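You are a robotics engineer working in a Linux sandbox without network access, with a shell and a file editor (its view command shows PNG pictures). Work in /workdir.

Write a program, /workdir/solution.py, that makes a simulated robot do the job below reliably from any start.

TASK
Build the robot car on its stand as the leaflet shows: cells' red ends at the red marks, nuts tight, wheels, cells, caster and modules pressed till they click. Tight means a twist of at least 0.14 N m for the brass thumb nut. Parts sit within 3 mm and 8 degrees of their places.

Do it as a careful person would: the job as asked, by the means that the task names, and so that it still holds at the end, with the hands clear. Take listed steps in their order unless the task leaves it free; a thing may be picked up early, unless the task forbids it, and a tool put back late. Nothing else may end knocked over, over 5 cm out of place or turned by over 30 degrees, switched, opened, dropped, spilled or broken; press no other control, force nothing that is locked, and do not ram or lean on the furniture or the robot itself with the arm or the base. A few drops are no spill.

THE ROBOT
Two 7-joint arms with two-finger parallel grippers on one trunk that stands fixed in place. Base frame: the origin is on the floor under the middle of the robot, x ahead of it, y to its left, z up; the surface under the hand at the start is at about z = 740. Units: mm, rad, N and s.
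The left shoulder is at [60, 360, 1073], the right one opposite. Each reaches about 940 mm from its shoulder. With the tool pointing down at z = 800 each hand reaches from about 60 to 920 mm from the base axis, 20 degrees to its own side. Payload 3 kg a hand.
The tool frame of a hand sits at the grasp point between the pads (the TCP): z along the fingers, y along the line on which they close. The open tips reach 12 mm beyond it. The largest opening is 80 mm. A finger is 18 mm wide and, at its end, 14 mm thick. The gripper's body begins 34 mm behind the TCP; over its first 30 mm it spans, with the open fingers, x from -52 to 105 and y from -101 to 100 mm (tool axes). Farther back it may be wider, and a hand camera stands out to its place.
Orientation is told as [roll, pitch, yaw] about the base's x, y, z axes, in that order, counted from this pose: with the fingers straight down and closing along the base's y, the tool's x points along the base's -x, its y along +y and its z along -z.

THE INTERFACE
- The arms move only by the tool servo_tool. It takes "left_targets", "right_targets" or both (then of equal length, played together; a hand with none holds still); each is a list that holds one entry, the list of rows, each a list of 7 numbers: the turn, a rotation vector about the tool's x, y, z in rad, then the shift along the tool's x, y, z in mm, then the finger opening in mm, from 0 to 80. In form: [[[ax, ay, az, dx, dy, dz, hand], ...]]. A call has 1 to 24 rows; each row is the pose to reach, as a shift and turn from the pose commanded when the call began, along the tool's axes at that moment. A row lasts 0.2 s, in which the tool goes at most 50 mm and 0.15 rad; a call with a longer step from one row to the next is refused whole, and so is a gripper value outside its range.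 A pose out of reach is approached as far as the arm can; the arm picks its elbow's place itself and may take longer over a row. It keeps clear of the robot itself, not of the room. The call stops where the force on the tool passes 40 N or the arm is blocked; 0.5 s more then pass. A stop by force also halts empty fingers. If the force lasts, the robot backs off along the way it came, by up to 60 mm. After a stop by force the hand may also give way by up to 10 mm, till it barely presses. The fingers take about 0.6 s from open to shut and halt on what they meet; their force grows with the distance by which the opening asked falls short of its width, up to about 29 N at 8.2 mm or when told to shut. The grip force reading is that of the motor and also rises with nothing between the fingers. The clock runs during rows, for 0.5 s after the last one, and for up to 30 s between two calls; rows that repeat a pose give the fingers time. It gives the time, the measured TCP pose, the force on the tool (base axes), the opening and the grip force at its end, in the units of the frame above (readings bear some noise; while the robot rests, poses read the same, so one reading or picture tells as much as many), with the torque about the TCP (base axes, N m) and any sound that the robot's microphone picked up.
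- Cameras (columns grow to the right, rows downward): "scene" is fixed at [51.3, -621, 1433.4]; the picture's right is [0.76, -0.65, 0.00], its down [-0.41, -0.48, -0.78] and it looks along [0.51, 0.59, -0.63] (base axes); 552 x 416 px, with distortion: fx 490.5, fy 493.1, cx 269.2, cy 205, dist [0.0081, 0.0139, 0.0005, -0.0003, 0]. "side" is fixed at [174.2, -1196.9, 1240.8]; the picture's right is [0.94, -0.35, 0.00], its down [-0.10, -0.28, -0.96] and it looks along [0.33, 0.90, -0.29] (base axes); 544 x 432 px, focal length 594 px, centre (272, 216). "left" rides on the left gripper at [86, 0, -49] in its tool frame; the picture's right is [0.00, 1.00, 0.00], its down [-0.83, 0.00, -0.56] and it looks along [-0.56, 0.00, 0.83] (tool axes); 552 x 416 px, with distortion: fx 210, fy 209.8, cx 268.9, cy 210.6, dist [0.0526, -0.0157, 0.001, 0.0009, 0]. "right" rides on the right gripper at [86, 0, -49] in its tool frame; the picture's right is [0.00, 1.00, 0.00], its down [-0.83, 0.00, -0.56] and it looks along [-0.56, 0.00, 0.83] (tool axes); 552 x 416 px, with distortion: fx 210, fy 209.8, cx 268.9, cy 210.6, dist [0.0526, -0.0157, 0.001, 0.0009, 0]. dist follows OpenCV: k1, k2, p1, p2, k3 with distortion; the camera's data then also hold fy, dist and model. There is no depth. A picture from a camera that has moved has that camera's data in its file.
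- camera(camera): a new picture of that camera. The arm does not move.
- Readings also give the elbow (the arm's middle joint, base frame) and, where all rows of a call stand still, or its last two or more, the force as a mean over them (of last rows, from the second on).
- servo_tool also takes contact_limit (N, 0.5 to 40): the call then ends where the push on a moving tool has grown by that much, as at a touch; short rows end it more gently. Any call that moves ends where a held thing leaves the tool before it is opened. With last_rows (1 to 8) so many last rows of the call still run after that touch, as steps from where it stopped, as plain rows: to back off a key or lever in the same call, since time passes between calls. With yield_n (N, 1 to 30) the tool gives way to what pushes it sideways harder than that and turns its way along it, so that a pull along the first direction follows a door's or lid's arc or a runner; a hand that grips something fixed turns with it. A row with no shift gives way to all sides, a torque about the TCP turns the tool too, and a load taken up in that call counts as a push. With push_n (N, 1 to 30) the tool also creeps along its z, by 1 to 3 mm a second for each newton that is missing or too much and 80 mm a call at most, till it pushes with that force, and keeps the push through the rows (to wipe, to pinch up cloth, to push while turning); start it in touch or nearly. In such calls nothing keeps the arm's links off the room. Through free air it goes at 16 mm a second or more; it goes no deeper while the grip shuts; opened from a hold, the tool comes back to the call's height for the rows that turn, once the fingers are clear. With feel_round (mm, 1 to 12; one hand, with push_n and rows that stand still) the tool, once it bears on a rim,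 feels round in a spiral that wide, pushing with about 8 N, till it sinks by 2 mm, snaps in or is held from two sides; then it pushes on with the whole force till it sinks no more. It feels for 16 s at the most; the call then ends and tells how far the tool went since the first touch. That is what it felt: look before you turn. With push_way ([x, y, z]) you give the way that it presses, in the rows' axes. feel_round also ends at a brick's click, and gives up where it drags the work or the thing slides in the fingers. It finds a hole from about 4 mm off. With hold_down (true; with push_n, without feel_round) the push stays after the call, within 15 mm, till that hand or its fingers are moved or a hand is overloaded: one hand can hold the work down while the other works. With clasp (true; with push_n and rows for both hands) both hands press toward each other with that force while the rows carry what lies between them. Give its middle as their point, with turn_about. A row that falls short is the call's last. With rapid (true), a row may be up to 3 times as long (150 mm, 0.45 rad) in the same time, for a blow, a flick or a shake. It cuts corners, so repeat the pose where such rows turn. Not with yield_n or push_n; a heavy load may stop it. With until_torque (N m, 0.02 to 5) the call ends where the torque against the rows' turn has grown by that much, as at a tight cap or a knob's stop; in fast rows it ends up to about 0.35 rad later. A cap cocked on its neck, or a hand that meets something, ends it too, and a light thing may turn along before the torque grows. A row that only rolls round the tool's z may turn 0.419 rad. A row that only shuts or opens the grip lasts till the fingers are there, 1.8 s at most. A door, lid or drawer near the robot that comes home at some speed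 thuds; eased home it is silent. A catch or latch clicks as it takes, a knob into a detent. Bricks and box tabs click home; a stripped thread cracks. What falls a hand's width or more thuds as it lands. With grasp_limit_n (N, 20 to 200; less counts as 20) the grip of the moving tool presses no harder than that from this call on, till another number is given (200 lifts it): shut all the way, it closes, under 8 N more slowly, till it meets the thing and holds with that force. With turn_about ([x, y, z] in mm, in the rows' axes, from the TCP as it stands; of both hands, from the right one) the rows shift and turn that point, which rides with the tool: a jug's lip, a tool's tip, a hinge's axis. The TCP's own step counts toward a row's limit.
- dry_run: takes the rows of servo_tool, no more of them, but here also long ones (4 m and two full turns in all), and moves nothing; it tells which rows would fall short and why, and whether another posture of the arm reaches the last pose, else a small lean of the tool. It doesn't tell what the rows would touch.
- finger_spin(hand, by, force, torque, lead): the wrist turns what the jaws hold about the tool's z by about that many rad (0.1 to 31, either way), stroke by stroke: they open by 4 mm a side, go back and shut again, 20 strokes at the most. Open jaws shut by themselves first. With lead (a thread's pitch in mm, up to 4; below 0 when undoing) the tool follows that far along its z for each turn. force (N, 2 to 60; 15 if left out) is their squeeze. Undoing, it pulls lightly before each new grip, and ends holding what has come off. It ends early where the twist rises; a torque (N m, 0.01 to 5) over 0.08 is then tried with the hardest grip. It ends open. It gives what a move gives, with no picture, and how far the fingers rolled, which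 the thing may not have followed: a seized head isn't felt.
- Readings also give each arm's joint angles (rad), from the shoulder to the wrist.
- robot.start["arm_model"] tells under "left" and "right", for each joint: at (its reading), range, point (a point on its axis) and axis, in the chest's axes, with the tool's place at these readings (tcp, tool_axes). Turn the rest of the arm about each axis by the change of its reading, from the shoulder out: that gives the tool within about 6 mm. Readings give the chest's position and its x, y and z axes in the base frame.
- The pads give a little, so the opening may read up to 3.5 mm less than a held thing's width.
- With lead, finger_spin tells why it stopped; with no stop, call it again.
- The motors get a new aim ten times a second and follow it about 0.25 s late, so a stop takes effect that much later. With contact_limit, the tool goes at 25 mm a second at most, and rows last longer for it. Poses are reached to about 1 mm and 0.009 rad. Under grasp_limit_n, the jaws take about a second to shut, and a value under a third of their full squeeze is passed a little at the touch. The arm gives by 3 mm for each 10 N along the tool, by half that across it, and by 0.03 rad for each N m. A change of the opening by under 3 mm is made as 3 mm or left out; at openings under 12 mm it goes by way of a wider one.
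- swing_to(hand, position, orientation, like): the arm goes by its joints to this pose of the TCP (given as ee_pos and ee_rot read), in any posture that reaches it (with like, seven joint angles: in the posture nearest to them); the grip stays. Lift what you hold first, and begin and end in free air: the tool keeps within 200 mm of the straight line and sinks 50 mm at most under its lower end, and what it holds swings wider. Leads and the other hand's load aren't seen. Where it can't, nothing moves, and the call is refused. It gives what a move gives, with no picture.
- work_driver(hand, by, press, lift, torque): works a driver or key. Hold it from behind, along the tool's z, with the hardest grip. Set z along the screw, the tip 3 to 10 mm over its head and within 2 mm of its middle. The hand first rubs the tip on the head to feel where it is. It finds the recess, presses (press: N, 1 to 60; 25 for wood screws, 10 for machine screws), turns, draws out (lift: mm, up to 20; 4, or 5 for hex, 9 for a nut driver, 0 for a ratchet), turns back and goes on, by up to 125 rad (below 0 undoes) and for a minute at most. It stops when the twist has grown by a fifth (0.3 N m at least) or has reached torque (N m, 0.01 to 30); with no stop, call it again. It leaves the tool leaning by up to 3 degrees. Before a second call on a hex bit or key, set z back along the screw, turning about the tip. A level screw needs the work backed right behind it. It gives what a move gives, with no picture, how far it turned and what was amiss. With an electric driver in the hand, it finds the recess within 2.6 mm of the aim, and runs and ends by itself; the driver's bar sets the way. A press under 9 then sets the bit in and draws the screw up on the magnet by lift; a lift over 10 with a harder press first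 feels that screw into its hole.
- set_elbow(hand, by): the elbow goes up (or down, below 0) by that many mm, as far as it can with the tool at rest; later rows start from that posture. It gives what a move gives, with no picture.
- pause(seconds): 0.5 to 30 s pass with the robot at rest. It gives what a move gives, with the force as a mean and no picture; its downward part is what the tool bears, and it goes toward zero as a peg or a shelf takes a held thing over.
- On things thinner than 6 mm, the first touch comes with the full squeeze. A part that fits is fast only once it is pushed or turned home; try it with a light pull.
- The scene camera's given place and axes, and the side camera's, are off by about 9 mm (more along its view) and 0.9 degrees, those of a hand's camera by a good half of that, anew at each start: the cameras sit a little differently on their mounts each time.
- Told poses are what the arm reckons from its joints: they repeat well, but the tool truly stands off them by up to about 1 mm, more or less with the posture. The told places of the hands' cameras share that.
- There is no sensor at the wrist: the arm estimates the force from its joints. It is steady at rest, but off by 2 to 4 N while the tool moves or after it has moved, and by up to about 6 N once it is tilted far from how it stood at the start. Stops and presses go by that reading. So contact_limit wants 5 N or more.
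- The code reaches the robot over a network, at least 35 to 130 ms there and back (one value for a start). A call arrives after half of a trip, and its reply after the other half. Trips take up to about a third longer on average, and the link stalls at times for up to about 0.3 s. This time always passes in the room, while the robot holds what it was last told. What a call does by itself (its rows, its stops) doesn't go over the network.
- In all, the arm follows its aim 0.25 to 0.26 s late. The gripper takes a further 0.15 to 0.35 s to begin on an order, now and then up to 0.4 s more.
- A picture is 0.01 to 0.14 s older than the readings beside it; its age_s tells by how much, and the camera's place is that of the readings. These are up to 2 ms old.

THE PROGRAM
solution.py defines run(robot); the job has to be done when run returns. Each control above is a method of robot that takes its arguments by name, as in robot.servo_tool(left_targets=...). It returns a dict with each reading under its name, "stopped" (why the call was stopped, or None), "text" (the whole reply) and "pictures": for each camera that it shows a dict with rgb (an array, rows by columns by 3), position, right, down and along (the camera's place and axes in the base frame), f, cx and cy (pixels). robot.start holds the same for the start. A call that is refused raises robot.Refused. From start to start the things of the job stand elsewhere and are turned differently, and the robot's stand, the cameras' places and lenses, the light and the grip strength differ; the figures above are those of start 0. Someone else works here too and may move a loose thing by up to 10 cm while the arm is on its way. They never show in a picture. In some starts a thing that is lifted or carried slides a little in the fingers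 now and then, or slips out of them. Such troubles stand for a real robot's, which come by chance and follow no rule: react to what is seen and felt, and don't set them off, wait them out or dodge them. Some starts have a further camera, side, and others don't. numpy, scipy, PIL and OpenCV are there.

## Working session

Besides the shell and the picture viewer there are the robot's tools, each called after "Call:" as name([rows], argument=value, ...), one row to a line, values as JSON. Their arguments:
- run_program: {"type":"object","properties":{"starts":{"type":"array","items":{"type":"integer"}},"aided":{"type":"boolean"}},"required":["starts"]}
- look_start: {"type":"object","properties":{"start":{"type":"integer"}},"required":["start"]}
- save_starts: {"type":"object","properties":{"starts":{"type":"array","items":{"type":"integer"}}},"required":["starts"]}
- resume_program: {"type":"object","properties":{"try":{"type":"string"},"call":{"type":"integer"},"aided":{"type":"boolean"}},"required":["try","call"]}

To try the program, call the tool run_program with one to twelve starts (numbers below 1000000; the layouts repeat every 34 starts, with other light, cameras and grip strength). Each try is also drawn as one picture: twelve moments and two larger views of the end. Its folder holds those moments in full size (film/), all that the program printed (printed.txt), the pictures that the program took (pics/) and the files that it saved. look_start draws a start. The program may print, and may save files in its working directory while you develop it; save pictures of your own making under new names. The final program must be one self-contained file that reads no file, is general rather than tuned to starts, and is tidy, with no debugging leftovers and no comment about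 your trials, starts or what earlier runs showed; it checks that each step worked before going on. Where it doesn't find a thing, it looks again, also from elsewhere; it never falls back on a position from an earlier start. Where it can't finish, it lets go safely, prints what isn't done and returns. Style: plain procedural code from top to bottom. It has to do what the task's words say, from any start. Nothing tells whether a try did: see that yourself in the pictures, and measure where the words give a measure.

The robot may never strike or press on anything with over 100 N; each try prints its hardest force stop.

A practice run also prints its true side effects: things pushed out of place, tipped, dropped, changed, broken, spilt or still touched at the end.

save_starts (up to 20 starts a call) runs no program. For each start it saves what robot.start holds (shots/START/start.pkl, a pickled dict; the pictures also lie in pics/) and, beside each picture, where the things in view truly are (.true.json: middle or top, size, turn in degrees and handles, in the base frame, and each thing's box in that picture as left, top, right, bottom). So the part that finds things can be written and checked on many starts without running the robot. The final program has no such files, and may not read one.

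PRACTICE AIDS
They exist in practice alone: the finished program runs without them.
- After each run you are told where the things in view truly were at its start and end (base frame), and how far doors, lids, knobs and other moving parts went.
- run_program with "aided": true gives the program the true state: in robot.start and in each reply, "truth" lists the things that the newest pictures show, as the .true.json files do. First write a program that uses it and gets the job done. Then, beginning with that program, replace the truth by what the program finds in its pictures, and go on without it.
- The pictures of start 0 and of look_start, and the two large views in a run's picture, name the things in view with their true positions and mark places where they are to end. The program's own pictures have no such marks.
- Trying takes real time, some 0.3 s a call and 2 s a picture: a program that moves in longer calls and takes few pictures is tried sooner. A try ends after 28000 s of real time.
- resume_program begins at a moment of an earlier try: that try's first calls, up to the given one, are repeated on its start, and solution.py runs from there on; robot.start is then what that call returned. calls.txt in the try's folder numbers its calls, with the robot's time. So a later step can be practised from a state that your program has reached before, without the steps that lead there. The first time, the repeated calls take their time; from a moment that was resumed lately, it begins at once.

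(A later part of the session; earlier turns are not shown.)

```bash
cd /workdir && cat src/c_render.py src/d_find.py
```

```text
# ---------------------------------------------------------------- drawing models into pictures

SUBPIXELS = np.array([(-0.375, -0.125), (0.125, -0.375), (0.375, 0.125), (-0.125, 0.375)])
LENSES = {}


def lens_of(picture):
    """The lens matrix, its distortion and the rays through four spots of each pixel."""
    matrix = np.array([[picture["f"], 0, picture["cx"]], [0, picture.get("fy", picture["f"]), picture["cy"]], [0, 0, 1.0]])
    dist = np.array(picture.get("dist", np.zeros(5)), float)
    key = matrix.tobytes() + dist.tobytes()
    if key not in LENSES:
        rows, columns = picture["rgb"].shape[:2]
        spots = np.mgrid[:rows, :columns][::-1].transpose(1, 2, 0)[None] + SUBPIXELS[:, None, None]
        flat = cv2.undistortPoints(spots.reshape(-1, 1, 2), matrix, dist).reshape(4, rows, columns, 2)
        rays = np.stack([flat[..., 0], flat[..., 1], np.ones(flat.shape[:3])]).astype(np.float32)
        LENSES[key] = {"matrix": matrix, "dist": dist, "rays": rays, "size": np.array([columns, rows])}
    return LENSES[key]


def project(lens, points):
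    """Pixels of points given in the camera's axes."""
    points = np.atleast_2d(points)
    flat = np.clip(points[:, :2] / np.maximum(points[:, 2:], 1.0), -1.6, 1.6)
    square = np.minimum((flat ** 2).sum(1, keepdims=True), 2.6)
    k1, k2, p1, p2 = lens["dist"][:4]
    bent = flat * (1 + k1 * square + k2 * square ** 2 + 2 * flat @ [[p2], [p1]]) + square * [p2, p1]
    return bent * lens["matrix"].diagonal()[:2] + lens["matrix"][:2, 2]


def window_of(lens, points, margin):
    """The part of the picture that holds these points: left, top, right, bottom."""
    pixels = project(lens, points)
    low = np.clip(pixels.min(0) - margin, 0, lens["size"])
    high = np.clip(pixels.max(0) + margin + 1, 0, lens["size"])
    return np.r_[low, high].astype(int)


def crop(image, window):
    return image[window[1]:window[3], window[0]:window[2]]


def corners_of(model):
    return np.concatenate([body["corners"] for body in model])


def middle_of(model):
    corners = corners_of(model)
    return (corners.min(0) + corners.max(0)) / 2


def draw(lens, items, window, spots=4):
    """Ray-casts items (model, pose in the camera's axes). Gives each spot's face and nearness, and the faces."""
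    rays = lens["rays"][:, :spots, window[1]:window[3], window[0]:window[2]]
    near = np.zeros(rays.shape[1:], np.float32)
    label = np.zeros(rays.shape[1:], np.int32)
    owners, colours = [-1], [(1, 1, 1)]
    for index, (model, pose) in enumerate(items):
        for body in model:
            faces = len(owners) + body["faces"]
            owners += [index] * (body["faces"][-1] + 1)
            colours += [body["colour"]] * (body["faces"][-1] + 1)
            corners = carry(pose, body["corners"])
            bounds = window_of(lens, corners, 2 + 0.01 * (window[2] - window[0])) - np.tile(window[:2], 2)
            x0, y0, x1, y1 = np.clip(bounds, 0, np.tile(window[2:] - window[:2], 2))
            if x1 <= x0 or y1 <= y0 or corners[:, 2].max() < 5:
                continue
            turned = body["normals"] @ pose[:3, :3].T
            reach = body["reach"] + turned @ pose[:3, 3] + 1e-6
            front = reach < 0
            if not front.any():
                continue
            slopes = (turned / reach[:, None]).astype(np.float32)
            part = rays[:, :, y0:y1, x0:x1].reshape(3, -1)
            entries = slopes[front] @ part
            entry = entries.min(0)
            hit = np.flatnonzero(entry > np.maximum((slopes[~front] @ part).max(0), near[:, y0:y1, x0:x1].ravel()))
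            where = np.unravel_index(hit, (spots, y1 - y0, x1 - x0))
            near[:, y0:y1, x0:x1][where] = entry[hit]
            label[:, y0:y1, x0:x1][where] = faces[front][entries[:, hit].argmin(0)]
    return {"label": label, "near": near, "owners": np.array(owners), "colours": np.array(colours, np.float32), "rays": rays}


def ramp(values, start, end):
    return np.clip((values - start) / (end - start), 0, 1)


def blur(image, sigma):
    return cv2.GaussianBlur(image, (0, 0), sigma, borderType=cv2.BORDER_REPLICATE)


def paint(seen, drawing, sigma):
    """The drawing with each face in the colours that the picture has there."""
    label = drawing["label"]
    count = len(drawing["owners"])
    top, bottom = label.max(0).astype(np.float32), label.min(0).astype(np.float32)
    kernel = np.ones((3, 3), np.uint8)
    weight = np.where(cv2.dilate(top, kernel) == cv2.erode(bottom, kernel), 1, np.where(top == bottom, 0.15, 0.02))
    weighted = np.dstack([seen * weight[..., None], weight]).astype(np.float32)
    sums = np.stack([np.bincount(label.ravel(), np.tile(weighted[..., k].ravel(), len(label)), count) for k in range(4)], 1)
    sums /= len(label)
    kinds = np.unique(np.c_[drawing["owners"], drawing["colours"]], axis=0, return_inverse=True)[1].ravel()
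    pooled = np.stack([np.bincount(kinds, sums[:, k]) for k in range(4)], 1)[kinds]
    pooled += 0.5 * np.c_[drawing["colours"] * np.median(seen, (0, 1)), np.ones(count)]
    means = (sums[:, :3] + 1.5 * pooled[:, :3] / pooled[:, 3:]) / (sums[:, 3:] + 1.5)
    painted = np.zeros_like(seen)
    shares = np.bincount(label.ravel(), minlength=count)
    large = shares > 60 * len(label)
    for plane in label:
        painted += np.where(large[:, None], 0, means).astype(np.float32)[plane] / len(label)
    for face in np.flatnonzero(large):
        cover = (label == face).mean(0, dtype=np.float32)
        x, y, w, h = cv2.boundingRect((cover > 0).astype(np.uint8))
        cover = cover[y:y + h, x:x + w, None]
        span = 2 * int(1.3 * sigma) + 1
        local = cv2.blur(cv2.blur(weighted[y:y + h, x:x + w] * cover, (span, span)), (span, span))
        painted[y:y + h, x:x + w] += cover * (local[..., :3] + 0.01 * means[face]) / (local[..., 3:] + 0.01)
    return painted


def slopes_of(image):
    return [cv2.Sobel(image, -1, dx, 1 - dx, scale=0.125) for dx in (1, 0)]


def edge_terms(view, items, sigma, ground):
    """Compares the first item with the picture along its edges; the other items may hide it.

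    Edges near the ground count little, for they run in shadow.
    Gives the normal equations of a small move in the camera's axes and of the model's growth along its own,
    and the sums of agreeing and of all edges.
    """
    lens = view["lens"]
    window = window_of(lens, carry(items[0][1], corners_of(items[0][0])), 6 + 4 * sigma)
    if min(window[2:] - window[:2]) < 8:
        return np.zeros((9, 9)), np.zeros(9), 0.0, 0.0
    seen = crop(view["rgb"], window)
    drawing = draw(lens, items, window, 4 if sigma < 1.5 else 1)
    painted = blur(paint(seen, drawing, 3 + 2 * sigma), 0.75)
    seen_band, model_band = (blur(image, sigma) - blur(image, 2 * sigma + 1) for image in (seen, painted))
    slopes, seen_slopes = slopes_of(model_band), slopes_of(seen_band)
    model_power, seen_power, common = (blur((a[0] * b[0] + a[1] * b[1]) @ np.ones(3, np.float32), 1.5 + sigma)
                                       for a, b in ((slopes, slopes), (seen_slopes, seen_slopes), (slopes, seen_slopes)))
    floor = (1.6 / sigma) ** 2
    agreement = common / np.sqrt((model_power + 0.1 * floor) * (seen_power + 0.1 * floor))
    weight = np.clip(0.4 + 0.6 * agreement, 0.15, 1) ** 2 / (0.5 * (model_power + seen_power) + floor)

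    kernel = np.ones((2 * int(1.5 + sigma) + 1,) * 2, np.uint8)
    faces, near = drawing["label"][0], drawing["near"][0]
    own = cv2.dilate(np.where(drawing["owners"][faces] == 0, near, 0), kernel)
    edges = cv2.morphologyEx(faces.astype(np.float32), cv2.MORPH_GRADIENT, kernel) > 0
    at = np.nonzero(edges & crop(view["open"], window) & (own > 0) & (own >= cv2.dilate(near, kernel)))
    x, y, w = drawing["rays"][0, 0][at], drawing["rays"][1, 0][at], own[at]
    flow_x = lens["matrix"][0, 0] * np.stack([w, 0 * w, -x * w, -x * y, 1 + x * x, -y], 1)
    flow_y = lens["matrix"][1, 1] * np.stack([0 * w, w, -y * w, -1 - y * y, x * y, x], 1)
    rows = -(slopes[0][at][:, :, None] * flow_x[:, None] + slopes[1][at][:, :, None] * flow_y[:, None])
    model, pose = items[0]
    points = np.stack([x / w, y / w, 1 / w], 1)
    outward = (carry(inverse(pose), points) - middle_of(model)) * 2 / np.ptp(corners_of(model), axis=0)
    rows = np.concatenate([rows, rows[..., :3] @ pose[:3, :3] * outward[:, None]], 2)
    lit = 0.1 + 0.9 * ramp(carry(view["camera"], points)[:, 2] - ground, 1, 3)
    scaled = (rows * (weight[at] * lit)[:, None, None]).reshape(-1, 9)
    shown = lit * model_power[at] / (model_power[at] + floor)
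    return (scaled.T @ rows.reshape(-1, 9), scaled.T @ (seen_band - model_band)[at].ravel(),
            float((shown * agreement[at]).sum()), float(shown.sum()))


def items_in(view, model, pose, others):
    to_camera = inverse(view["camera"])
    return [(m, to_camera @ p) for m, p in [(model, pose), *others]] + view["hand"]


def fit(model, pose, views, slack, sigmas, others=(), axes=np.eye(3), prior=None, ground=-np.inf):
    """Moves a model till its edges lie on the pictures'. Gives its pose and how well they agree (0 to 1).

    slack tells how far it is likely to be off the prior pose: along the axes in mm, then about them in degrees.
    """
    prior = pose if prior is None else prior
    middle = middle_of(model)
    firmness = 1 / np.r_[slack[:3], np.radians(slack[3:]), [0.25] * 3] ** 2
    for sigma in sigmas:
        pivot = frame(carry(pose, middle), axes)
        off = np.r_[(pivot[:3, 3] - carry(prior, middle)) @ axes, turn_of(pose @ inverse(prior)) @ axes, 0, 0, 0]
        matrix, vector, agreeing, shown = np.diag(firmness), -firmness * off, 0.0, 0.0
        for view in views:
            terms = edge_terms(view, items_in(view, model, pose, others), sigma, ground)
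            change = block_diag(adjoint(inverse(view["camera"]) @ pivot), np.eye(3))
            matrix += 0.1 * change.T @ terms[0] @ change
            vector += 0.13 * change.T @ terms[1]
            agreeing, shown = agreeing + terms[2], shown + terms[3]
        step = np.linalg.solve(matrix, vector)
        pose = pivot @ frame(step[:3], step[3:6]) @ inverse(pivot) @ pose
    return pose, agreeing / (shown + 10)


# ---------------------------------------------------------------- the hand cameras

DESIGN_MOUNT = frame((86, 0, -49), np.array([[0, -0.8268, -0.5625], [1, 0, 0], [0, -0.5625, 0.8268]]))


def view_of(picture, tool, mount, opening):
    """A picture with its camera's pose and the fingers that stand in it."""
    lens = lens_of(picture)
    rgb = picture["rgb"].astype(np.float32)
    free = np.ones(rgb.shape[:2], bool)
    free[int(project(lens, carry(inverse(mount), (18, 0, -37)))[0, 1]):] = False
    return {"lens": lens, "rgb": rgb, "camera": tool @ mount, "open": free, "hand": [(finger_models(round(opening, 1)), inverse(mount))]}


def pad_spots(dark):
    """The middles of the two largest dark patches, left one first."""
    dark = cv2.morphologyEx(dark.astype(np.uint8), cv2.MORPH_OPEN, np.ones((7, 7), np.uint8))
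    _, _, stats, middles = cv2.connectedComponentsWithStats(dark)
    return np.array(sorted(middles[1 + np.argsort(-stats[1:, 4])[:2]].tolist()))


def mount_from(pictures, opening):
    """Where the camera truly sits on the hand, from the open fingers in several pictures."""
    lens, fingers = lens_of(pictures[0]), finger_models(opening)
    window = np.array([90, 235, 450, 375])
    grey = crop(np.max([picture["rgb"].mean(2) for picture in pictures], 0), window)
    seen = pad_spots(grey < (2 * np.percentile(grey, 1.5) + np.median(grey)) / 3)
    pose = inverse(DESIGN_MOUNT)
    for _ in range(3 if len(seen) == 2 else 0):
        drawing = draw(lens, [(fingers, pose)], window, 1)
        drawn = pad_spots(drawing["colours"][drawing["label"][0], 0] < 0.5)
        scale = length(drawn[1] - drawn[0]) / length(seen[1] - seen[0])
        spots = [(spots.mean(0) + window[:2] - lens["matrix"][:2, 2]) / lens["matrix"][0, 0] for spots in (seen, drawn)]
        pose = frame(pose[2, 3] * np.r_[spots[0] * scale - spots[1], scale - 1]) @ pose
    views = [dict(view_of(picture, pose, inverse(pose), opening), hand=[]) for picture in pictures]
    pose, agreement = fit(fingers, pose, views, (6, 6, 6, 0.5, 0.5, 0.5), (2.5, 2, 1.6, 1.3, 1, 1))
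    return inverse(pose), agreement


# ---------------------------------------------------------------- finding things in a picture

def likeness(view, colour):
    """How much each pixel looks like a colour, from 0 to 1."""
    if "hsv" not in view:
        rgb = view["rgb"] + 1
        small = cv2.resize(rgb, None, fx=0.125, fy=0.125, interpolation=cv2.INTER_AREA)
        steep = cv2.resize(np.tensordot(view["camera"][2, :3], view["lens"]["rays"][:, 0], 1), small.shape[1::-1])
        warmth = small[..., 0] / small[..., 2]
        table = np.median(small[(steep <= np.percentile(steep, 60)) & (warmth >= min(1, np.percentile(warmth, 30)))], 0)
        tint = small / table / (small / table).mean(2, keepdims=True)
        plain = (np.abs(tint - 1).max(2, keepdims=True) < 0.045).astype(np.float32)
        local = (blur(small * plain, 5) + 0.01 * table) / (blur(plain, 5)[..., None] + 0.01)
        view["hsv"] = cv2.cvtColor(rgb / cv2.resize(local, rgb.shape[1::-1]), cv2.COLOR_RGB2HSV).transpose(2, 0, 1)
    if colour not in view:
        hue, saturation, value = view["hsv"]
        own = cv2.cvtColor(np.float32([[colour]]), cv2.COLOR_RGB2HSV)[0, 0, 0]
        apart = np.abs((hue - own + 180) % 360 - 180)
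        if colour == BLACK:
            view[colour] = ramp(value, 0.7, 0.45) * ramp(saturation, 0.55, 0.35)
        elif colour == GREY:
            view[colour] = ramp(saturation, 0.4, 0.25)
        elif colour in (WHITE, SILVER):
            view[colour] = ramp(apart, 60, 30) * ramp(saturation, 0.03, 0.08) * ramp(saturation, 0.35, 0.22) * ramp(value, 0.45, 0.7)
        else:
            width = 6 if 10 < own < 60 else 11
            view[colour] = ramp(apart, 2 * width, width * 0.7) * ramp(saturation, 0.18, 0.42) * ramp(value, 0.15, 0.3)
    return view[colour]


def grain_of(image, floor):
    """The direction of the edges in an image, as doubled angles that fade where an edge is faint."""
    across, down = slopes_of(blur(image, 1.0))
    xx, yy, xy = ((a * b) @ np.ones(image.shape[2], np.float32) for a, b in ((across, across), (down, down), (across, down)))
    return np.dstack([xx - yy, 2 * xy]) / (xx + yy + floor ** 2)[..., None]


def grain_in(view):
    if "grain" not in view:
        view["grain"] = blur(grain_of(np.log(view["rgb"] + 25), 0.03), 0.7)
    return view["grain"]


def on_plane(view, pixel, height):
    """Where the ray through a pixel meets a level plane."""
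    flat = cv2.undistortPoints(np.float32([[pixel]]), view["lens"]["matrix"], view["lens"]["dist"])[0, 0]
    ray = view["camera"][:3, :3] @ np.r_[flat, 1]
    return view["camera"][:3, 3] + ray * (height - view["camera"][2, 3]) / min(ray[2], -0.01)


def clear_of(view, things):
    """The pixels that neither the hand nor these things (model, pose) cover."""
    free = view["open"].copy()
    for model, pose in view["hand"] + [(model, inverse(view["camera"]) @ pose) for model, pose in things]:
        key = (id(model), pose.tobytes())
        if key not in view:
            window = window_of(view["lens"], carry(pose, corners_of(model)), 10)
            taken = draw(view["lens"], [(model, pose)], window, 1)["label"][0] > 0
            view[key] = window, taken.size and cv2.dilate(taken.astype(np.uint8), np.ones((5, 5), np.uint8)) == 0
        crop(free, view[key][0])[:] &= view[key][1] != 0
    return free


def match(view, free, kind, pose, reach):
    """Slides a model's outline and colours over the free pixels. Gives the best score and the pose there."""
    lens, model = view["lens"], MODELS[kind]
    in_camera = inverse(view["camera"]) @ pose
    window = window_of(lens, carry(in_camera, corners_of(model)), 4)
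    if min(window[2:] - window[:2]) < 10:
        return 0.0, pose
    drawing = draw(lens, [(model, in_camera)], window, 1)
    label = drawing["label"][0]
    body = (label > 0).astype(np.float32)
    shades = drawing["colours"] * np.random.default_rng(0).uniform(0.85, 1.15, (len(drawing["colours"]), 1))
    grain = grain_of(np.dstack([np.log(shades[label]), body]).astype(np.float32), 0.15)
    ring = cv2.dilate(body, np.ones((9, 9), np.uint8)) - cv2.dilate(body, np.ones((3, 3), np.uint8))
    wide = np.clip(window + [-reach, -reach, reach, reach], 0, np.tile(lens["size"], 2))
    mask = crop(free, wide).astype(np.float32)
    scores = cv2.matchTemplate(crop(grain_in(view), wide) * mask[..., None], grain, cv2.TM_CCORR) / (np.linalg.norm(grain, axis=2).sum() + 10)
    for colour in {part["colour"] for part in model}:
        area = (drawing["colours"] == np.float32(colour)).all(1)[label].astype(np.float32)
        weights = area * (0.35 / (body.sum() + 10) + 0.06 / (area.sum() + 20))
        if colour == KINDS[kind][0]:
            weights -= 0.35 * ring / (ring.sum() + 10)
        scores += cv2.matchTemplate(crop(likeness(view, colour), wide) * mask, weights, cv2.TM_CCORR)
    _, score, _, spot = cv2.minMaxLoc(scores)
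    middle = carry(pose, middle_of(model))
    pixel = project(lens, carry(in_camera, middle_of(model)))[0] + spot + wide[:2] - window[:2]
    return score, frame(on_plane(view, pixel, middle[2]) - middle) @ pose


def resting(kind, rest, place, yaw, floor):
    """The pose of a part that rests on a floor with its middle over a place."""
    pose = spin(Z, yaw) @ rest
    middle = carry(pose, middle_of(MODELS[kind]))
    return shift(place[0] - middle[0], place[1] - middle[1], floor - carry(pose, SKINS[kind])[:, 2].min()) @ pose


def radius_of(kind):
    return np.linalg.norm(SKINS[kind] - middle_of(MODELS[kind]), axis=1).max()


def spots_of(views, frees, feature, kind, allowed):
    """Places on the table where the views agree on a patch of some feature, of a kind's size. The clearest come first."""
    size = np.sqrt(np.prod(np.sort(np.ptp(SKINS[kind], axis=0))[1:]))
    maps, places = [], []
    for view, free in zip(views, frees):
        height = view["camera"][2, 3] - TABLE
        sigma = 0.125 * size * view["lens"]["matrix"][0, 0] / height
        small = cv2.resize((feature(view) * free).astype(np.float32), None, fx=0.5, fy=0.5, interpolation=cv2.INTER_AREA)
        maps.append(blur(small, sigma) - blur(small, 2 * sigma))
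        peaks = np.argwhere((maps[-1] == cv2.dilate(maps[-1], np.ones((2 * int(sigma) + 3,) * 2, np.uint8))) & (maps[-1] > 0.03))
        spots = [on_plane(view, 2.0 * peak[::-1] + 0.5, TABLE + 0.1 * size + 8) for peak in peaks]
        places += [spot for spot in spots if length(spot - view["camera"][:3, 3]) < 2.4 * height and allowed(spot)]
    support, weights = np.zeros(len(places)), np.full(len(places), 1e-9)
    for view, free, strength in zip(views, frees, maps if places else ()):
        points = carry(inverse(view["camera"]), places)
        pixels = project(view["lens"], points).astype(int)
        columns, rows = np.clip(pixels, 0, view["lens"]["size"] - 2).T
        weight = (pixels == np.c_[columns, rows]).all(1) * free[rows, columns] / (points ** 2).sum(1) ** 1.5
        support, weights = support + weight * strength[rows // 2, columns // 2], weights + weight
    return [places[k] for k in np.argsort(-support / weights)]


def places_of(views, frees, kind, allowed):
    """Where a part may lie: first where its own colour shows, then where there are any sharp edges."""
    places, apart = [], 0.5 * radius_of(kind) + 4
    for feature in (lambda view: likeness(view, KINDS[kind][0]), lambda view: np.linalg.norm(grain_in(view), axis=2)):
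        most = len(places) + 7
        for place in spots_of(views, frees, feature, kind, allowed):
            if len(places) < most and all(length(place - other) > apart for other in places):
                places.append(place)
                yield place


def guesses_at(view, free, kind, place, floor, expected):
    """The ways in which a part may lie near a place, the likeliest first: (score, oddness, pose)."""
    radius = radius_of(kind)
    reach = int((0.35 * radius + 7) * view["lens"]["matrix"][0, 0] / length(view["camera"][:3, 3] - place)) + 4
    guesses = []
    for rest, period, oddness in KINDS[kind][1]:
        oddness *= expected is None or tilt_between(kind, rest, expected) > 20
        for yaw in np.linspace(0, period, int(np.ceil(period / min(20, 400 / radius))), endpoint=False):
            score, pose = match(view, free, kind, resting(kind, rest, place, yaw, floor), reach)
            guesses.append((score - oddness, oddness, pose))
    return sorted(guesses, key=lambda guess: -guess[0])


def showing(view, free, kind, pose):
    """How well a view would show a part: the share of it on free pixels, and its size there in pixels a mm."""
    points = carry(inverse(view["camera"]) @ pose, SKINS[kind][::7])
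    pixels = project(view["lens"], points).round().astype(int)
    inside = ((pixels >= 3) & (pixels < view["lens"]["size"] - 3)).all(1) & (points[:, 2] > 10)
    return free[pixels[inside, 1], pixels[inside, 0]].sum() / len(points), view["lens"]["matrix"][0, 0] / length(points.mean(0))


def judge(kind, pose, views, frees):
    """Fits a guess to the first view and tries it on the others. Gives how well it agrees with them, and its pose."""
    lean = 8 if kind in ASKEW else 2
    pose, agreement = fit(MODELS[kind], pose, views[:1], (20, 20, 0.5, lean, lean, 30), (2.5, 2, 1.5, 1.2, 1))
    fits = [(pose, agreement)] + [fit(MODELS[kind], pose, [view], (3, 3, 3, 2, 2, 2), (2, 1.5, 1)) for view in views[1:]]
    return np.mean([agreement + match(view, free, kind, seen, 1)[0] for (seen, agreement), view, free in zip(fits, views, frees)]) / 2, pose


def best_views(kind, pose, views, frees):
    """Up to three views that show a part well, the best one first, and their free pixels."""
    shown = [showing(view, free, kind, pose) for view, free in zip(views, frees)]
    order = sorted(range(len(views)), key=lambda k: -shown[k][0] ** 2 * shown[k][1])
    chosen = [k for k in order[:3] if k == order[0] or shown[k][0] > 0.6 and shown[k][1] > 0.6 * shown[order[0]][1]]
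    return [views[k] for k in chosen], [frees[k] for k in chosen]


def search(kind, views, frees, allowed, floor_at, expected=None):
    """Looks for a thing of a kind, first as it is expected, then at all allowed places.

    Gives how well the best find agrees with the views, and its pose.
    """
    best, places = (0.0, None, []), places_of(views, frees, kind, allowed)
    if expected is not None:
        chosen, free = best_views(kind, expected, views, frees)
        quality, pose = judge(kind, match(chosen[0], free[0], kind, expected, 12)[1], chosen, free)
        best, places = (quality + 0.02, pose, chosen), itertools.chain([carry(expected, middle_of(MODELS[kind]))], places)
    for place in () if kind in UNMISTAKABLE and best[0] > 0.6 else places:
        floor = floor_at(kind, place)
        chosen, free = best_views(kind, resting(kind, KINDS[kind][1][0][0], place, 0, floor), views, frees)
        guesses, tried = guesses_at(chosen[0], free[0], kind, place, floor, expected), []
        for score, oddness, pose in guesses:
            if score > max(0.35, 0.8 * guesses[0][0], 0.6 * best[0]) and len(tried) < 4 and all(angle_between(kind, pose, other) > 35 for other in tried):
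                tried.append(pose)
                quality, pose = judge(kind, pose, chosen, free)
                best = max(best, (quality - oddness, pose, chosen), key=lambda find: find[0])
        if best[0] > 0.8:
            break
    quality, pose, chosen = best
    if len(chosen) > 1:
        pose = fit(MODELS[kind], pose, chosen, (8, 8, 3, 6, 6, 10) if kind in ASKEW else (8, 8, 1, 2, 2, 10), (2.5, 2, 1.5, 1.2, 1))[0]
    return quality, pose


def line_strength(views, frees, pose, start, end):
    """How clearly the views show an edge along a line."""
    total = 0.0
    for view, free in zip(views, frees):
        pixels = project(view["lens"], carry(inverse(view["camera"]) @ pose, np.linspace(start, end, 80)))
        way = np.gradient(pixels[:, 0] + 1j * pixels[:, 1])
        columns, rows = np.clip(pixels.round().astype(int), 0, view["lens"]["size"] - 1).T
        grain = grain_in(view)[rows, columns] @ [1, 1j]
        total -= np.mean((grain * np.exp(-2j * np.angle(way))).real * free[rows, columns] * (np.abs(pixels[:, 0] - columns) < 1))
    return total


def find_leaflet(views, frees, car):
    """The leaflet leans behind the car: finds the line of its foot, then its two sides."""
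    feet = [shift(car[0, 3] + x, car[1, 3], TABLE) @ spin(Z, yaw) for x in range(110, 210, 2) for yaw in range(-6, 7)]
    strengths = np.array([line_strength(views, frees, foot, (0, -200, 0), (0, 200, 0)) for foot in feet])
    first = np.argmax(strengths > 0.7 * strengths.max())
    foot = feet[first + strengths[first:first + 30].argmax()]
    edges = [((0, -212, 0), (0, 212, 0), 4), ((0, 212, 0), (60, 212, 104), 1), ((0, -212, 0), (60, -212, 104), 1)]
    return max((foot @ shift(y=y) for y in range(-150, 151, 2)),
               key=lambda pose: sum(weight * line_strength(views, frees, pose, start, end) for start, end, weight in edges))
```

```bash
cd /workdir && cat src/e_arm.py src/f_plan.py
```

```text
# ---------------------------------------------------------------- the arms and the room they need

HAND = [box((-32, 32), (-103, 103), (-110, -34), WHITE, 6), box((-52, -27), (-45, 45), (-90, -45), WHITE),
        hull([(x, y, z) for x, z in ((93, -47), (106, -65), (85, -105), (30, -105), (30, -60)) for y in (-46, 46)], WHITE)]
HAND_SKIN = np.r_[skin(HAND[:2], 25), HAND[2]["corners"], skin(HAND[2:], 25)]
TIP_CORNERS = np.array([(s * x, y, z) for x, z in ((5.9, 12.3), (8.9, 9.3), (10.2, -23)) for s in (1, -1) for y in (-1, 1)])
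DOWN = np.diag([-1.0, 1.0, -1.0])
LINK_RADII = np.array([78, 65, 62, 65, 55, 55, 56, 48, 50, 50])
LONGEST = 806


def arm_from(start, side):
    model = start["arm_model"][side]
    chest = frame(start["chest position"], np.array(start["chest axes"]).T)
    axes = np.array(model["axis"]) @ chest[:3, :3].T
    arm = {"side": side, "sign": 1 if side == "left" else -1, "at": np.array(model["at"]), "range": np.array(model["range"]).T,
           "axes": axes / np.linalg.norm(axes, axis=1, keepdims=True), "points": carry(chest, model["point"]),
           "tool at": chest @ frame(model["tcp"], np.array(model["tool_axes"]).T), "mount": DESIGN_MOUNT, "order": 80.0, "load": None}
    parked = frame((330, 330 * arm["sign"], 1080), DOWN)
    arm["parked"] = solve_joints(arm, parked[None], arm["at"][None])[0][0]
    arm["parked balls"] = np.r_[link_balls(arm, arm["parked"][None])[0], carry(parked, [(0, -50, -50), (0, 50, -50), (50, 0, -60)])]
    return arm


def other_arm(world, arm):
    return world["arms"]["left" if arm["side"] == "right" else "right"]


def chain(arm, joints):
    """The tool's poses and the joints' axes and points, for rows of joint angles."""
    poses = np.tile(np.eye(4), (len(joints), 1, 1))
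    turn, axes, points = poses[:, :3, :3], [], []
    for axis, point, change in zip(arm["axes"], arm["points"], (joints - arm["at"]).T[..., None, None]):
        axes.append(turn @ axis)
        points.append(turn @ point + poses[:, :3, 3])
        across = cross_matrix(axis)
        turn[:] = turn @ (np.eye(3) + np.sin(change) * across + (1 - np.cos(change)) * (across @ across))
        poses[:, :3, 3] = points[-1] - turn @ point
    return poses @ arm["tool at"], np.stack(axes, 1), np.stack(points, 1)


def solve_joints(arm, tools, joints):
    """Joint angles for tool poses, from these first guesses, and which of them were reached."""
    low, high = arm["range"][0] + 0.12, arm["range"][1] - 0.12
    low[3] = 0.62
    joints, going = np.clip(joints, low, high), np.arange(len(joints))
    for _ in range(30):
        poses, axes, points = chain(arm, joints[going])
        turns = Rotation.from_matrix(tools[going, :3, :3] @ poses[:, :3, :3].transpose(0, 2, 1)).as_rotvec()
        errors = np.c_[(tools[going, :3, 3] - poses[:, :3, 3]) / 300, turns]
        slopes = np.concatenate([np.cross(axes, poses[:, None, :3, 3] - points) / 300, axes], 2)
        off = np.abs(errors).max(1) > 0.002
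        going, errors, slopes = going[off], errors[off, :, None], slopes[off]
        if not len(going):
            break
        for _ in range(2):
            steps = (slopes @ np.linalg.solve(slopes.transpose(0, 2, 1) @ slopes + 0.001 * np.eye(6), errors))[..., 0]
            slopes[(joints[going] <= low) & (steps < 0) | (joints[going] >= high) & (steps > 0)] = 0
        joints[going] = np.clip(joints[going] + steps / np.maximum(1, np.abs(steps).max(1, keepdims=True) / 0.5), low, high)
    return joints, ~np.isin(np.arange(len(joints)), going)


def link_balls(arm, joints):
    """The middles of balls that wrap the arm from its elbow to its wrist."""
    tools, axes, points = chain(arm, joints)
    wrist, back, aside = points[:, 5], axes[:, 4] * arm["sign"], axes[:, 5]
    forearm = [wrist + along * back + out * aside for along, out in ((350, 0), (270, 0), (180, 45), (90, 75), (0, 55), (0, 0))]
    return np.stack([points[:, 3]] + forearm + [tools[:, :3, 3] - along * tools[:, :3, 2] for along in (245, 190, 130)], 1)


def room_gaps(world, points):
    """How far points are from the leaflet and from the walls, the sill and the next bench, which lie fixed round the stand."""
    if "leaflet" not in world:
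        return np.full(points.shape[:-1], 100.0)
    x, y, z = np.moveaxis(points - world["car"]["pose"][:3, 3], -1, 0)
    leaflet = depth_in(placed(world["leaflet"], MODELS["leaflet"][0]), points)
    return np.min([leaflet, 598 - y, 345 - x, np.maximum(300 - x, 20 - z), np.maximum(y + 620, 60 - x)], 0)


def cloud_of(things):
    return np.concatenate([np.full((1, 3), -999.0)] + [carry(thing["pose"], SKINS[thing["kind"]]) for thing in things])


def arm_gaps(world, arm, joints, cloud):
    """How far the arm's links stay from the room, the things and the other arm, which is parked."""
    balls, others = link_balls(arm, joints), other_arm(world, arm)["parked balls"]
    gaps = [room_gaps(world, balls), balls[..., 2] - TABLE - 5, np.linalg.norm(balls[:, :, None] - others, axis=3).min(2) - 85]
    low = balls[..., 2] < cloud[:, 2].max() + 100
    gaps.append(np.full(low.shape, 200.0))
    gaps[-1][low] = cKDTree(cloud[::5]).query(balls[low], distance_upper_bound=120)[0]
    return (np.min(gaps, 0) - LINK_RADII).min(1)


def tip_corners(opening):
    return TIP_CORNERS * (1, opening / 2 + 14, 1)


def table_gaps(tools, opening):
    """How far the hand stays above the table; its body needs more room than its fingertips."""
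    heights = [(tools[:, 2, :3] @ points.T).min(1) for points in (tip_corners(opening), HAND_SKIN)]
    return np.minimum(heights[0], heights[1] - 2) + tools[:, 2, 3] - TABLE


def hand_gap(world, tool, opening, cloud, load=None):
    """How far the hand, and what it carries (kind, pose in the hand), stays from the room and from a cloud of points."""
    points = carry(inverse(tool), cloud)
    outline = carry(tool, np.r_[HAND_SKIN, tip_corners(opening)])
    gap = min(room_gaps(world, outline).min() - 5, 25)
    groups = [(finger_models(round(opening, 1)), 0), (HAND, 3)]
    if load:
        corners = carry(load[1], SKINS[load[0]])
        groups.append(([box(*zip(corners.min(0), corners.max(0)), WHITE)], 0))
        gap = min(gap, carry(tool, corners)[:, 2].min() - TABLE, room_gaps(world, carry(tool, corners[::20])).min())
    for bodies, margin in groups:
        corners = corners_of(bodies)
        near = points[((points > corners.min(0) - gap - margin) & (points < corners.max(0) + gap + margin)).all(1)]
        gap = min([gap] + [depth_in(body, near).min() - margin for body in bodies if len(near)])
    return gap


def wrists_of(arm, tools):
    """Where the wrist stands for each tool pose, seen from the shoulder."""
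    return tools[:, :3, 3] - 210 * tools[:, :3, 2] - arm["points"][0]


def wrist_reach(arm, tools):
    return np.linalg.norm(wrists_of(arm, tools), axis=1)


def postures(world, arm, tools, cloud, rise):
    """For each tool pose: what the best posture costs (inf if none will do), and its joint angles when the tool has risen."""
    wrists = wrists_of(arm, tools)
    seeds = np.array([(-0.35 * elbow, 0.4, elbow, 1.8, 0, 1.0, roll) for elbow in (0, 0.9, -0.9) for roll in (-2.6, -0.8, 1.0)])
    joints = seeds + np.multiply.outer(-arm["sign"] * np.arctan2(wrists[:, 1], wrists[:, 0]), np.eye(7)[0])[:, None]
    goals = np.repeat(tools, len(seeds), 0)
    joints, reached = solve_joints(arm, goals, joints.reshape(-1, 7))
    lifted, cost = joints.copy(), np.full(len(joints), np.inf)
    if reached.any():
        lifted[reached], good = solve_joints(arm, shift(z=rise) @ goals[reached], joints[reached])
        gaps = np.minimum(*(arm_gaps(world, arm, rows[reached], cloud) for rows in (joints, lifted)))
        spare = np.minimum(joints - arm["range"][0], arm["range"][1] - joints)[reached]
        strain = 3 * ramp(spare, 0.5, 0.12).sum(1) + 4 * ramp(joints[reached, 3], 1.05, 0.62) + np.abs(joints[reached]) @ (0, 0, 1, 0, 0.4, 0, 0)
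        cost[reached] = np.where(good & (gaps > 5), strain + 5 * ramp(gaps, 35, 5), np.inf)
    best = cost.reshape(len(tools), -1).argmin(1) + len(seeds) * np.arange(len(tools))
    return cost[best], lifted[best]


def swing_clear(world, arm, start, end, cloud):
    """Whether the arm can go by its joints from one posture to another."""
    joints = np.linspace(start, end, 4 + int(np.abs(end - start).max() / 0.07))
    tools = chain(arm, joints)[0]
    load = arm["load"] and (arm["load"]["kind"], arm["load"]["in hand"])
    gaps = np.min([arm_gaps(world, arm, joints, cloud) + 5, table_gaps(tools, arm["opening"]),
                   [hand_gap(world, tool, arm["opening"], cloud[::3], load) for tool in tools]], 0)
    along = np.linspace(0, 1, len(gaps))
    return (gaps >= np.minimum(18, np.minimum(gaps[0] - 2 + 40 * along, gaps[-1] - 2 + 40 * (1 - along)))).all()


def route(world, arm, end, cloud):
    """Postures by which the arm can swing to a posture, or None."""
    start = arm["joints"]
    ways = [[end]]
    for height, inward in ((880, 0), (940, 0.1), (1000, 0.3), (1080, 0.5)):
        tools = chain(arm, np.array([start, end]))[0]
        tools[:, :2, 3] += inward * ((400, 200 * arm["sign"]) - tools[:, :2, 3])
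        tools[:, 2, 3] = np.maximum(tools[:, 2, 3], height)
        raised, reached = solve_joints(arm, tools, np.array([start, end]))
        if reached.all():
            ways += [[raised[0], end], [raised[1], end], [*raised, end]]
    ready = np.array([0.3, -0.1, 0, 2.2, 0, 1.0, -0.4])
    ways += [way[:1] + [ready] + way[1:] for way in ways if len(way) == 3]
    for way in ways:
        if all(swing_clear(world, arm, a, b, cloud) for a, b in zip([start] + way, way)):
            return way
    return None


# ---------------------------------------------------------------- choosing grips

# The grips in which a part is fitted: the line the pads close on, the part's width there, the height of the point between them,
# the places to choose from (along the part's x, and how low the fingertips go), and groups of leans of the tool.
UPRIGHT = [(0, 7, -7, 14, -14, 21, -21)]
GRIPS = {
    "caster": (X, 17.9, 11, [(0, 4.2)], [(0, 12, -12, 22, -22), (40, 36, 44), (-57, -53, -61)]),
    "cell": (Y, 17.8, 0, [(0, -3), (-11, -3), (11, -3), (-20, -3), (20, -3)], UPRIGHT),
    "motor": (Y, 19, 0, [(6, 4.5), (14, 4.5), (22, 4.5)], UPRIGHT),
    "wheel": (X, 57.7, 11, [(0, 1.8)], [(33, 30, 27), (90, 80, 70), (-90, -80, -70)]),
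    "deck": (Y, 58, 0, [(-30, -3), (-30, 1.5), (-52, -3), (-78, -3), (-97, 0)], UPRIGHT),
    "nut": (X, 21.3, 10, [(0, 7.5)], [(0, 8, -8, 12, -12, 16, -16, 20, -20)]),
    "servo": (Y, 31, 25, [(0, 13.5)], UPRIGHT),
    "controller": (Y, 52.6, 10, [(-6, 7.2)], UPRIGHT),
    "radio": (X, 18, 20, [(0, 10)], UPRIGHT),
    "buzzer": (X, 13.6, 14, [(0, 8.5)], UPRIGHT),
    "lamp": (Y, 11.9, 15, [(0, 8.5)], UPRIGHT),
    "driver": (Y, 21.7, 20, [(2.2, 12)], UPRIGHT),
    "sonar": (Y, 44.9, 20, [(2, 14)], UPRIGHT),
}
# Where it can be held to fetch it or turn it over: point, closing line, width.
HOLDS = {
    "caster": [((0, 0, 13), X, 17.9), ((0, 0, 1.5), X, 27.8), ((0, 0, -10), X, 18.7), ((0, 0, -1), Z, 35.3)],
    "cell": [((0, 0, 0), Y, 17.8), ((-22, 0, 0), Y, 17.8), ((22, 0, 0), Y, 17.8), ((0, 0, 0), X, 64.6)],
    "motor": [((8, 0, 0), Y, 19), ((8, 0, 0), Z, 22), ((0, 0, 0), X, 63.8), ((-14, 0, 0), Y, 17.8)],
    "wheel": [((0, 0, 10), X, 57.7), ((0, 22, 9.6), Z, 19.6)],
    "deck": [((-30, 0, 4), Y, 58), ((-70, 0, 4), Y, 58), ((49, 0, 4), Y, 58)],
    "nut": [((0, 0, 10), X, 21.3), ((0, 0, 7), Z, 14)],
    "servo": [((0, 0, 17), Y, 31), ((0, 0, 14), X, 12), ((0, 0, 17), Z, 33.9)],
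    "controller": [((-6, 0, 10), Y, 52.6), ((0, 0, 6), X, 66.6)],
    "radio": [((0, 0, 18), X, 18), ((0, 0, 17), Y, 6.3), ((0, 0, 16.4), Z, 32.8)],
    "buzzer": [((0, 0, 14), X, 13.6), ((0, 0, 14), Y, 13.6), ((0, 0, 9.5), Z, 19)],
    "lamp": [((-2.7, 0, 14.5), X, 17.3), ((0, 0, 14.5), Y, 11.9), ((0, 0, 10.5), Z, 20.9)],
    "driver": [((2.2, 0, 20), Y, 21.7), ((0, 0, 10), Y, 51.6), ((0, 0, 10), X, 48), ((2.2, 0, 23), X, 19.8)],
    "sonar": [((2, 0, 20), Y, 44.9), ((2, 0, 14.5), Z, 28.9), ((-1.5, 0, 20), X, 13.6)],
}
HOLD_LEANS = (0, 10, -10, 20, -20, 27, -30, 30, 32, -40, -46, -49, -51)
RISE = 60


def hand_pose(point, closing, up, lean):
    """A tool pose with its pads on a point. It comes from above and leans about the closing line, camera down for a lean over 0."""
    down = closing * (up @ closing) - up
    down = down / length(down)
    return frame(point, np.c_[np.cross(closing, down), closing, down]) @ spin(Y, -lean) @ shift(z=-3.4)


def opening_for(kind, width, skew=0):
    """How far the fingers stand open as they come down round a part."""
    return min(80, width + (13 if kind == "caster" else 8) + skew // 3)


def lowest_tip(tool, up, opening):
    return (carry(tool, tip_corners(opening)) @ up).min()


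def twins(kind, pose, rolls=(0,)):
    """The poses in which a part looks the same. Those of a round part offer a level grip, or one rolled by so many degrees."""
    if kind not in ROUND:
        return [pose @ spin(Z, turn) for turn in range(0, 360, SYMMETRY.get(kind, 360))]
    axis, closing, up = ROUND[kind], GRIPS[kind][0], pose[2, :3]
    if abs(up @ axis) > 0.9:
        return [pose @ spin(axis, turn) for turn in range(0, 360, 15)]
    level = np.degrees(np.arctan2(-up @ closing, up @ np.cross(axis, closing)))
    poses = [pose @ spin(axis, level + half + roll) for roll in rolls for half in (0, 180)]
    return [pose for pose in poses if kind != "cell" or pose[2, 2] > 0]


def floor_at(world, kind, place):
    """The height of what a part at this place would rest on."""
    if kind == "deck" and "board" not in world:
        return TABLE + 18
    on_board = "board" in world and depth_in(placed(world["board"]["pose"], MODELS["board"][0]), np.r_[place[:2], TABLE + 3]) < 0
    return TABLE + (0 if not on_board else 18 if kind == "deck" else 6)


def ranked_poses(world, arm, tools, openings, cloud, extra=0.0, back=None, rise=RISE):
    """Goes through the tool poses that can be reached with room to spare, the cheap ones first: (cost, index, the posture above)."""
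    tools = np.array(tools).reshape(-1, 4, 4)
    openings, extra = (np.broadcast_to(values, len(tools)) for values in (openings, extra))
    least = extra + 4 * ramp(wrist_reach(arm, tools), 740, LONGEST)
    queue = [k for k in np.argsort(least) if wrist_reach(arm, tools[k:k + 1]) < LONGEST and table_gaps(tools[k:k + 1], openings[k]) >= 1.2]
    ready = []
    while queue or ready:
        batch = {}
        while queue and len(batch) < 10 and not (ready and ready[0][0] < least[queue[0]] + 1):
            k = queue.pop(0)
            gap = np.inf
            for way in [0 * Z, 25 * Z] if back is None else [0 * Z, back, back + 25 * Z]:
                gap = min(gap, hand_gap(world, frame(way) @ tools[k], openings[k], cloud)) if gap >= 1 else gap
            if gap >= 1:
                batch[k] = extra[k] + 6 * ramp(gap, 4, 1) + ramp(gap, 15, 4)
        if batch:
            found = zip(batch, *postures(world, arm, tools[list(batch)], cloud, rise))
            ready = sorted(ready + [(batch[k] + cost, k, joints) for k, cost, joints in found if cost < np.inf], key=lambda option: option[0])
        elif ready:
            yield ready.pop(0)


def best_pose(*arguments, **options):
    return next(ranked_poses(*arguments, **options), (np.inf, None, None))


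def seat_of(step):
    return step["host"]["pose"] @ step["seat"]


def cloud_without(world, thing):
    return cloud_of([other for other in world["things"] if other is not thing and other["state"] not in ("held", "lost")])


def fitting_grips(step):
    """The tool poses, in the part's axes, by which it can be put into its seat; each with its cost."""
    closing, width, height, places, leans = GRIPS[step["kind"]]
    up = (-step["way"] @ seat_of(step)[:3, :3]).round()
    signs = (1,) if step["kind"] in ROUND and step["kind"] != "cell" else (1, -1)
    for (k, (x, level)), group, sign in itertools.product(enumerate(places), leans, signs):
        for lean in group:
            grip = hand_pose((x, 0, height), sign * closing, up, lean)
            yield frame(up * (level - lowest_tip(grip, up, width))) @ grip, 0.25 * abs(lean - group[0]) + k


def seat_options(world, step, arm, grip, cloud):
    """The best way for a hand to stand at the seat: (cost, the seat's twin in its host's axes, posture)."""
    kind = step["kind"]
    seats = twins(kind, seat_of(step), step.get("rolls", (0,)))
    tools = [frame(-step["way"] * step["short"]) @ twin @ grip for twin in seats]
    back = -step["way"] * (step["depth"] + 10) if step["way"][2] == 0 else None
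    cost, k, joints = best_pose(world, arm, tools, GRIPS[kind][1] + 4, cloud, 6 * np.abs([tool[2, 1] for tool in tools]), back)
    return cost, None if k is None else inverse(step["host"]["pose"]) @ seats[k], joints


def plan_fitting(world, thing, step):
    """The best way to take a part from where it lies straight to its seat, or None."""
    kind, best = thing["kind"], {"cost": np.inf}
    cloud, without, width = cloud_without(world, None), cloud_without(world, thing), GRIPS[thing["kind"]][1]
    poses = twins(kind, thing["pose"]) if kind in ROUND else [thing["pose"]]
    options = [(pose, grip, cost + 30 * abs((pose @ grip)[2, 1])) for grip, cost in fitting_grips(step) for pose in poses]
    for arm in world["arms"].values():
        tried = set()
        for take, k, above in ranked_poses(world, arm, [pose @ grip for pose, grip, _ in options], opening_for(kind, width), cloud,
                                           np.array([cost for _, _, cost in options])):
            pose, grip, _ = options[k]
            if take >= best["cost"] - 1:
                break
            if id(grip) not in tried:
                tried.add(id(grip))
                put, seat, over = seat_options(world, step, arm, grip, without)
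                if take + put < best["cost"]:
                    best = {"cost": take + put, "arm": arm, "pose": pose, "take": grip, "grip": grip, "width": width,
                            "opening": opening_for(kind, width), "above": above, "seat": seat, "over": over}
    return best if "arm" in best else None


def free_spots(world, thing):
    """Clear places on the robot's side of the car, with the cost of each."""
    car = world["car"]["pose"][:2, 3]
    grid = np.array([(x, y) for x in np.arange(max(410, car[0] - 310), car[0] - 100, 15) for y in np.arange(-420, 421, 15)])
    room = cKDTree(cloud_without(world, thing)[::4, :2]).query(grid)[0] - radius_of(thing["kind"])
    costs = 14 * ramp(room, 120, 30) + 8 * ramp(np.linalg.norm(grid - car + (40, 0), axis=1), 220, 160)
    costs += np.abs(grid - (470, np.clip(thing["pose"][1, 3], -120, 120))).sum(1) / 70
    spots = []
    for k in np.argsort(costs):
        if len(spots) < 5 and room[k] > 25 and all(length(grid[k] - other) > 70 for other, _ in spots):
            spots.append((grid[k], costs[k] - costs.min()))
    return spots


def standing_goal(kind, rest, grip, opening):
    """A pose on the table near to a way of resting, in which a hand with this grip clears the table; and how far it is tipped."""
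    rests = [twin for twin in twins(kind, rest)[:4] if abs((twin @ grip)[2, 1]) < 0.35 and (twin @ grip)[2, 2] < 0]
    for tilt, twin in itertools.product((0, 3, -3, 6, -6, 9, -9, 12, -12), rests):
        goal = resting(kind, spin((twin @ grip)[:3, 1], tilt) @ twin, (0, 0), 0, TABLE)
        if table_gaps((shift(z=0.5) @ goal @ grip)[None], opening)[0] >= 1.2:
            return goal, abs(tilt)
    return None, None


def spot_options(world, arm, grip, opening, goal, spots, cloud):
    """The best spot and heading at which to put a part down: (cost, its pose there, posture)."""
    goals = [shift(*spot) @ spin(Z, yaw) @ goal for spot, _ in spots for yaw in range(0, 360, 30)]
    cost, k, over = best_pose(world, arm, [shift(z=0.6) @ place @ grip for place in goals], opening, cloud, np.repeat([cost for _, cost in spots], 12))
    return cost, None if k is None else goals[k], over


def holding_grips(world, thing, rest):
    """The ways to take hold of a part as it lies, so that it can be put down to rest in a given way.

    The hand may come somewhat askew: the part turns straight as the fingers shut.
    """
    kind = thing["kind"]
    floor = floor_at(world, kind, middle_at(thing))
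    upright = kind in ROUND and abs(thing["pose"][2, :3] @ ROUND[kind]) > 0.9
    for pose in twins(kind, thing["pose"]) if kind in ROUND else [thing["pose"]]:
        for (k, (point, closing, width)), sign, lean in itertools.product(enumerate(HOLDS[kind]), (1,) if upright else (1, -1), HOLD_LEANS):
            line, pivot = sign * pose[:3, :3] @ closing, frame(carry(pose, point))
            if abs(line[2]) > 0.45:
                continue
            tool = hand_pose(pivot[:3, 3], line, Z, lean)
            tool[2, 3] += max(0, floor + 1.5 - lowest_tip(tool, Z, opening_for(kind, width)))
            goal, tilt = standing_goal(kind, rest, inverse(pose) @ tool, opening_for(kind, width))
            for yaw, roll in itertools.product((0,) if upright or width > 60 else (0, 12, -12, 24, -24), (0, 8, -8, 15, -15)):
                if goal is None or abs(roll) * width > 400:
                    continue
                opening = opening_for(kind, width, abs(yaw) + abs(roll))
                skew = pivot @ spin(Z, yaw) @ spin(np.cross(line, Z), roll) @ inverse(pivot)
                raised = shift(z=max(0, floor + 1.5 - lowest_tip(skew @ tool, Z, opening)))
                yield {"cost": 0.04 * abs(lean) + 0.5 * tilt + 0.2 * abs(yaw) + 0.5 * abs(roll) + 0.7 * k, "pose": pose, "width": width, "goal": goal,
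                       "opening": opening, "take": inverse(pose) @ raised @ skew @ tool, "grip": inverse(pose) @ raised @ tool}


def plan_setting(world, thing, rest):
    """The best way to put a part down on a free spot so that it rests in a given way, or None."""
    options, best = list(holding_grips(world, thing, rest)), {"cost": np.inf}
    cloud, without, spots = cloud_without(world, None), cloud_without(world, thing), free_spots(world, thing)
    tools, openings, costs = ([option["pose"] @ option["take"] for option in options], [option["opening"] for option in options],
                              np.array([option["cost"] for option in options]))
    for arm in world["arms"].values():
        for take, k, above in itertools.islice(ranked_poses(world, arm, tools, openings, cloud, costs), 6):
            if take >= best["cost"] - 2:
                break
            put, goal, over = spot_options(world, arm, options[k]["grip"], openings[k], options[k]["goal"], spots, without)
            if take + put < best["cost"]:
                best = dict(options[k], cost=take + put, arm=arm, above=above, goal=goal, rest=rest, over=over)
    return best if "arm" in best else None


def better_rests(thing, home):
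    """The ways of resting that leave a part no farther from its home position than it is, the nearest first."""
    kind = thing["kind"]
    rests = [rest for rest, _, _ in KINDS[kind][1] if tilt_between(kind, rest, home) < tilt_between(kind, thing["pose"], home) + 12]
    rests.append(min((rest for rest, _, _ in KINDS[kind][1]), key=lambda rest: tilt_between(kind, rest, thing["pose"])))
    return sorted({id(rest): rest for rest in rests}.values(),
                  key=lambda rest: tilt_between(kind, rest, home) + 0.1 * tilt_between(kind, rest, thing["pose"]))


def plan_fetch(world, thing, home):
    """To a free spot, and as near to its home position as the part can be turned with ease."""
    best = None
    for rest in better_rests(thing, home):
        setting = plan_setting(world, thing, rest)
        if setting and (not best or setting["cost"] < best["cost"] - 8):
            best = setting
        if best and best["cost"] < 14:
            break
    return best


def plan_move(world, thing, step):
    """Straight to the seat if that can be done with ease, else to a free spot first."""
    fitting = plan_fitting(world, thing, step)
    if fitting and (fitting["cost"] < 16 or thing.get("moved")):
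        return fitting
    setting = plan_fetch(world, thing, step.get("home", LEVEL))
    return setting if setting and (not fitting or setting["cost"] < fitting["cost"] - 4) else fitting
```

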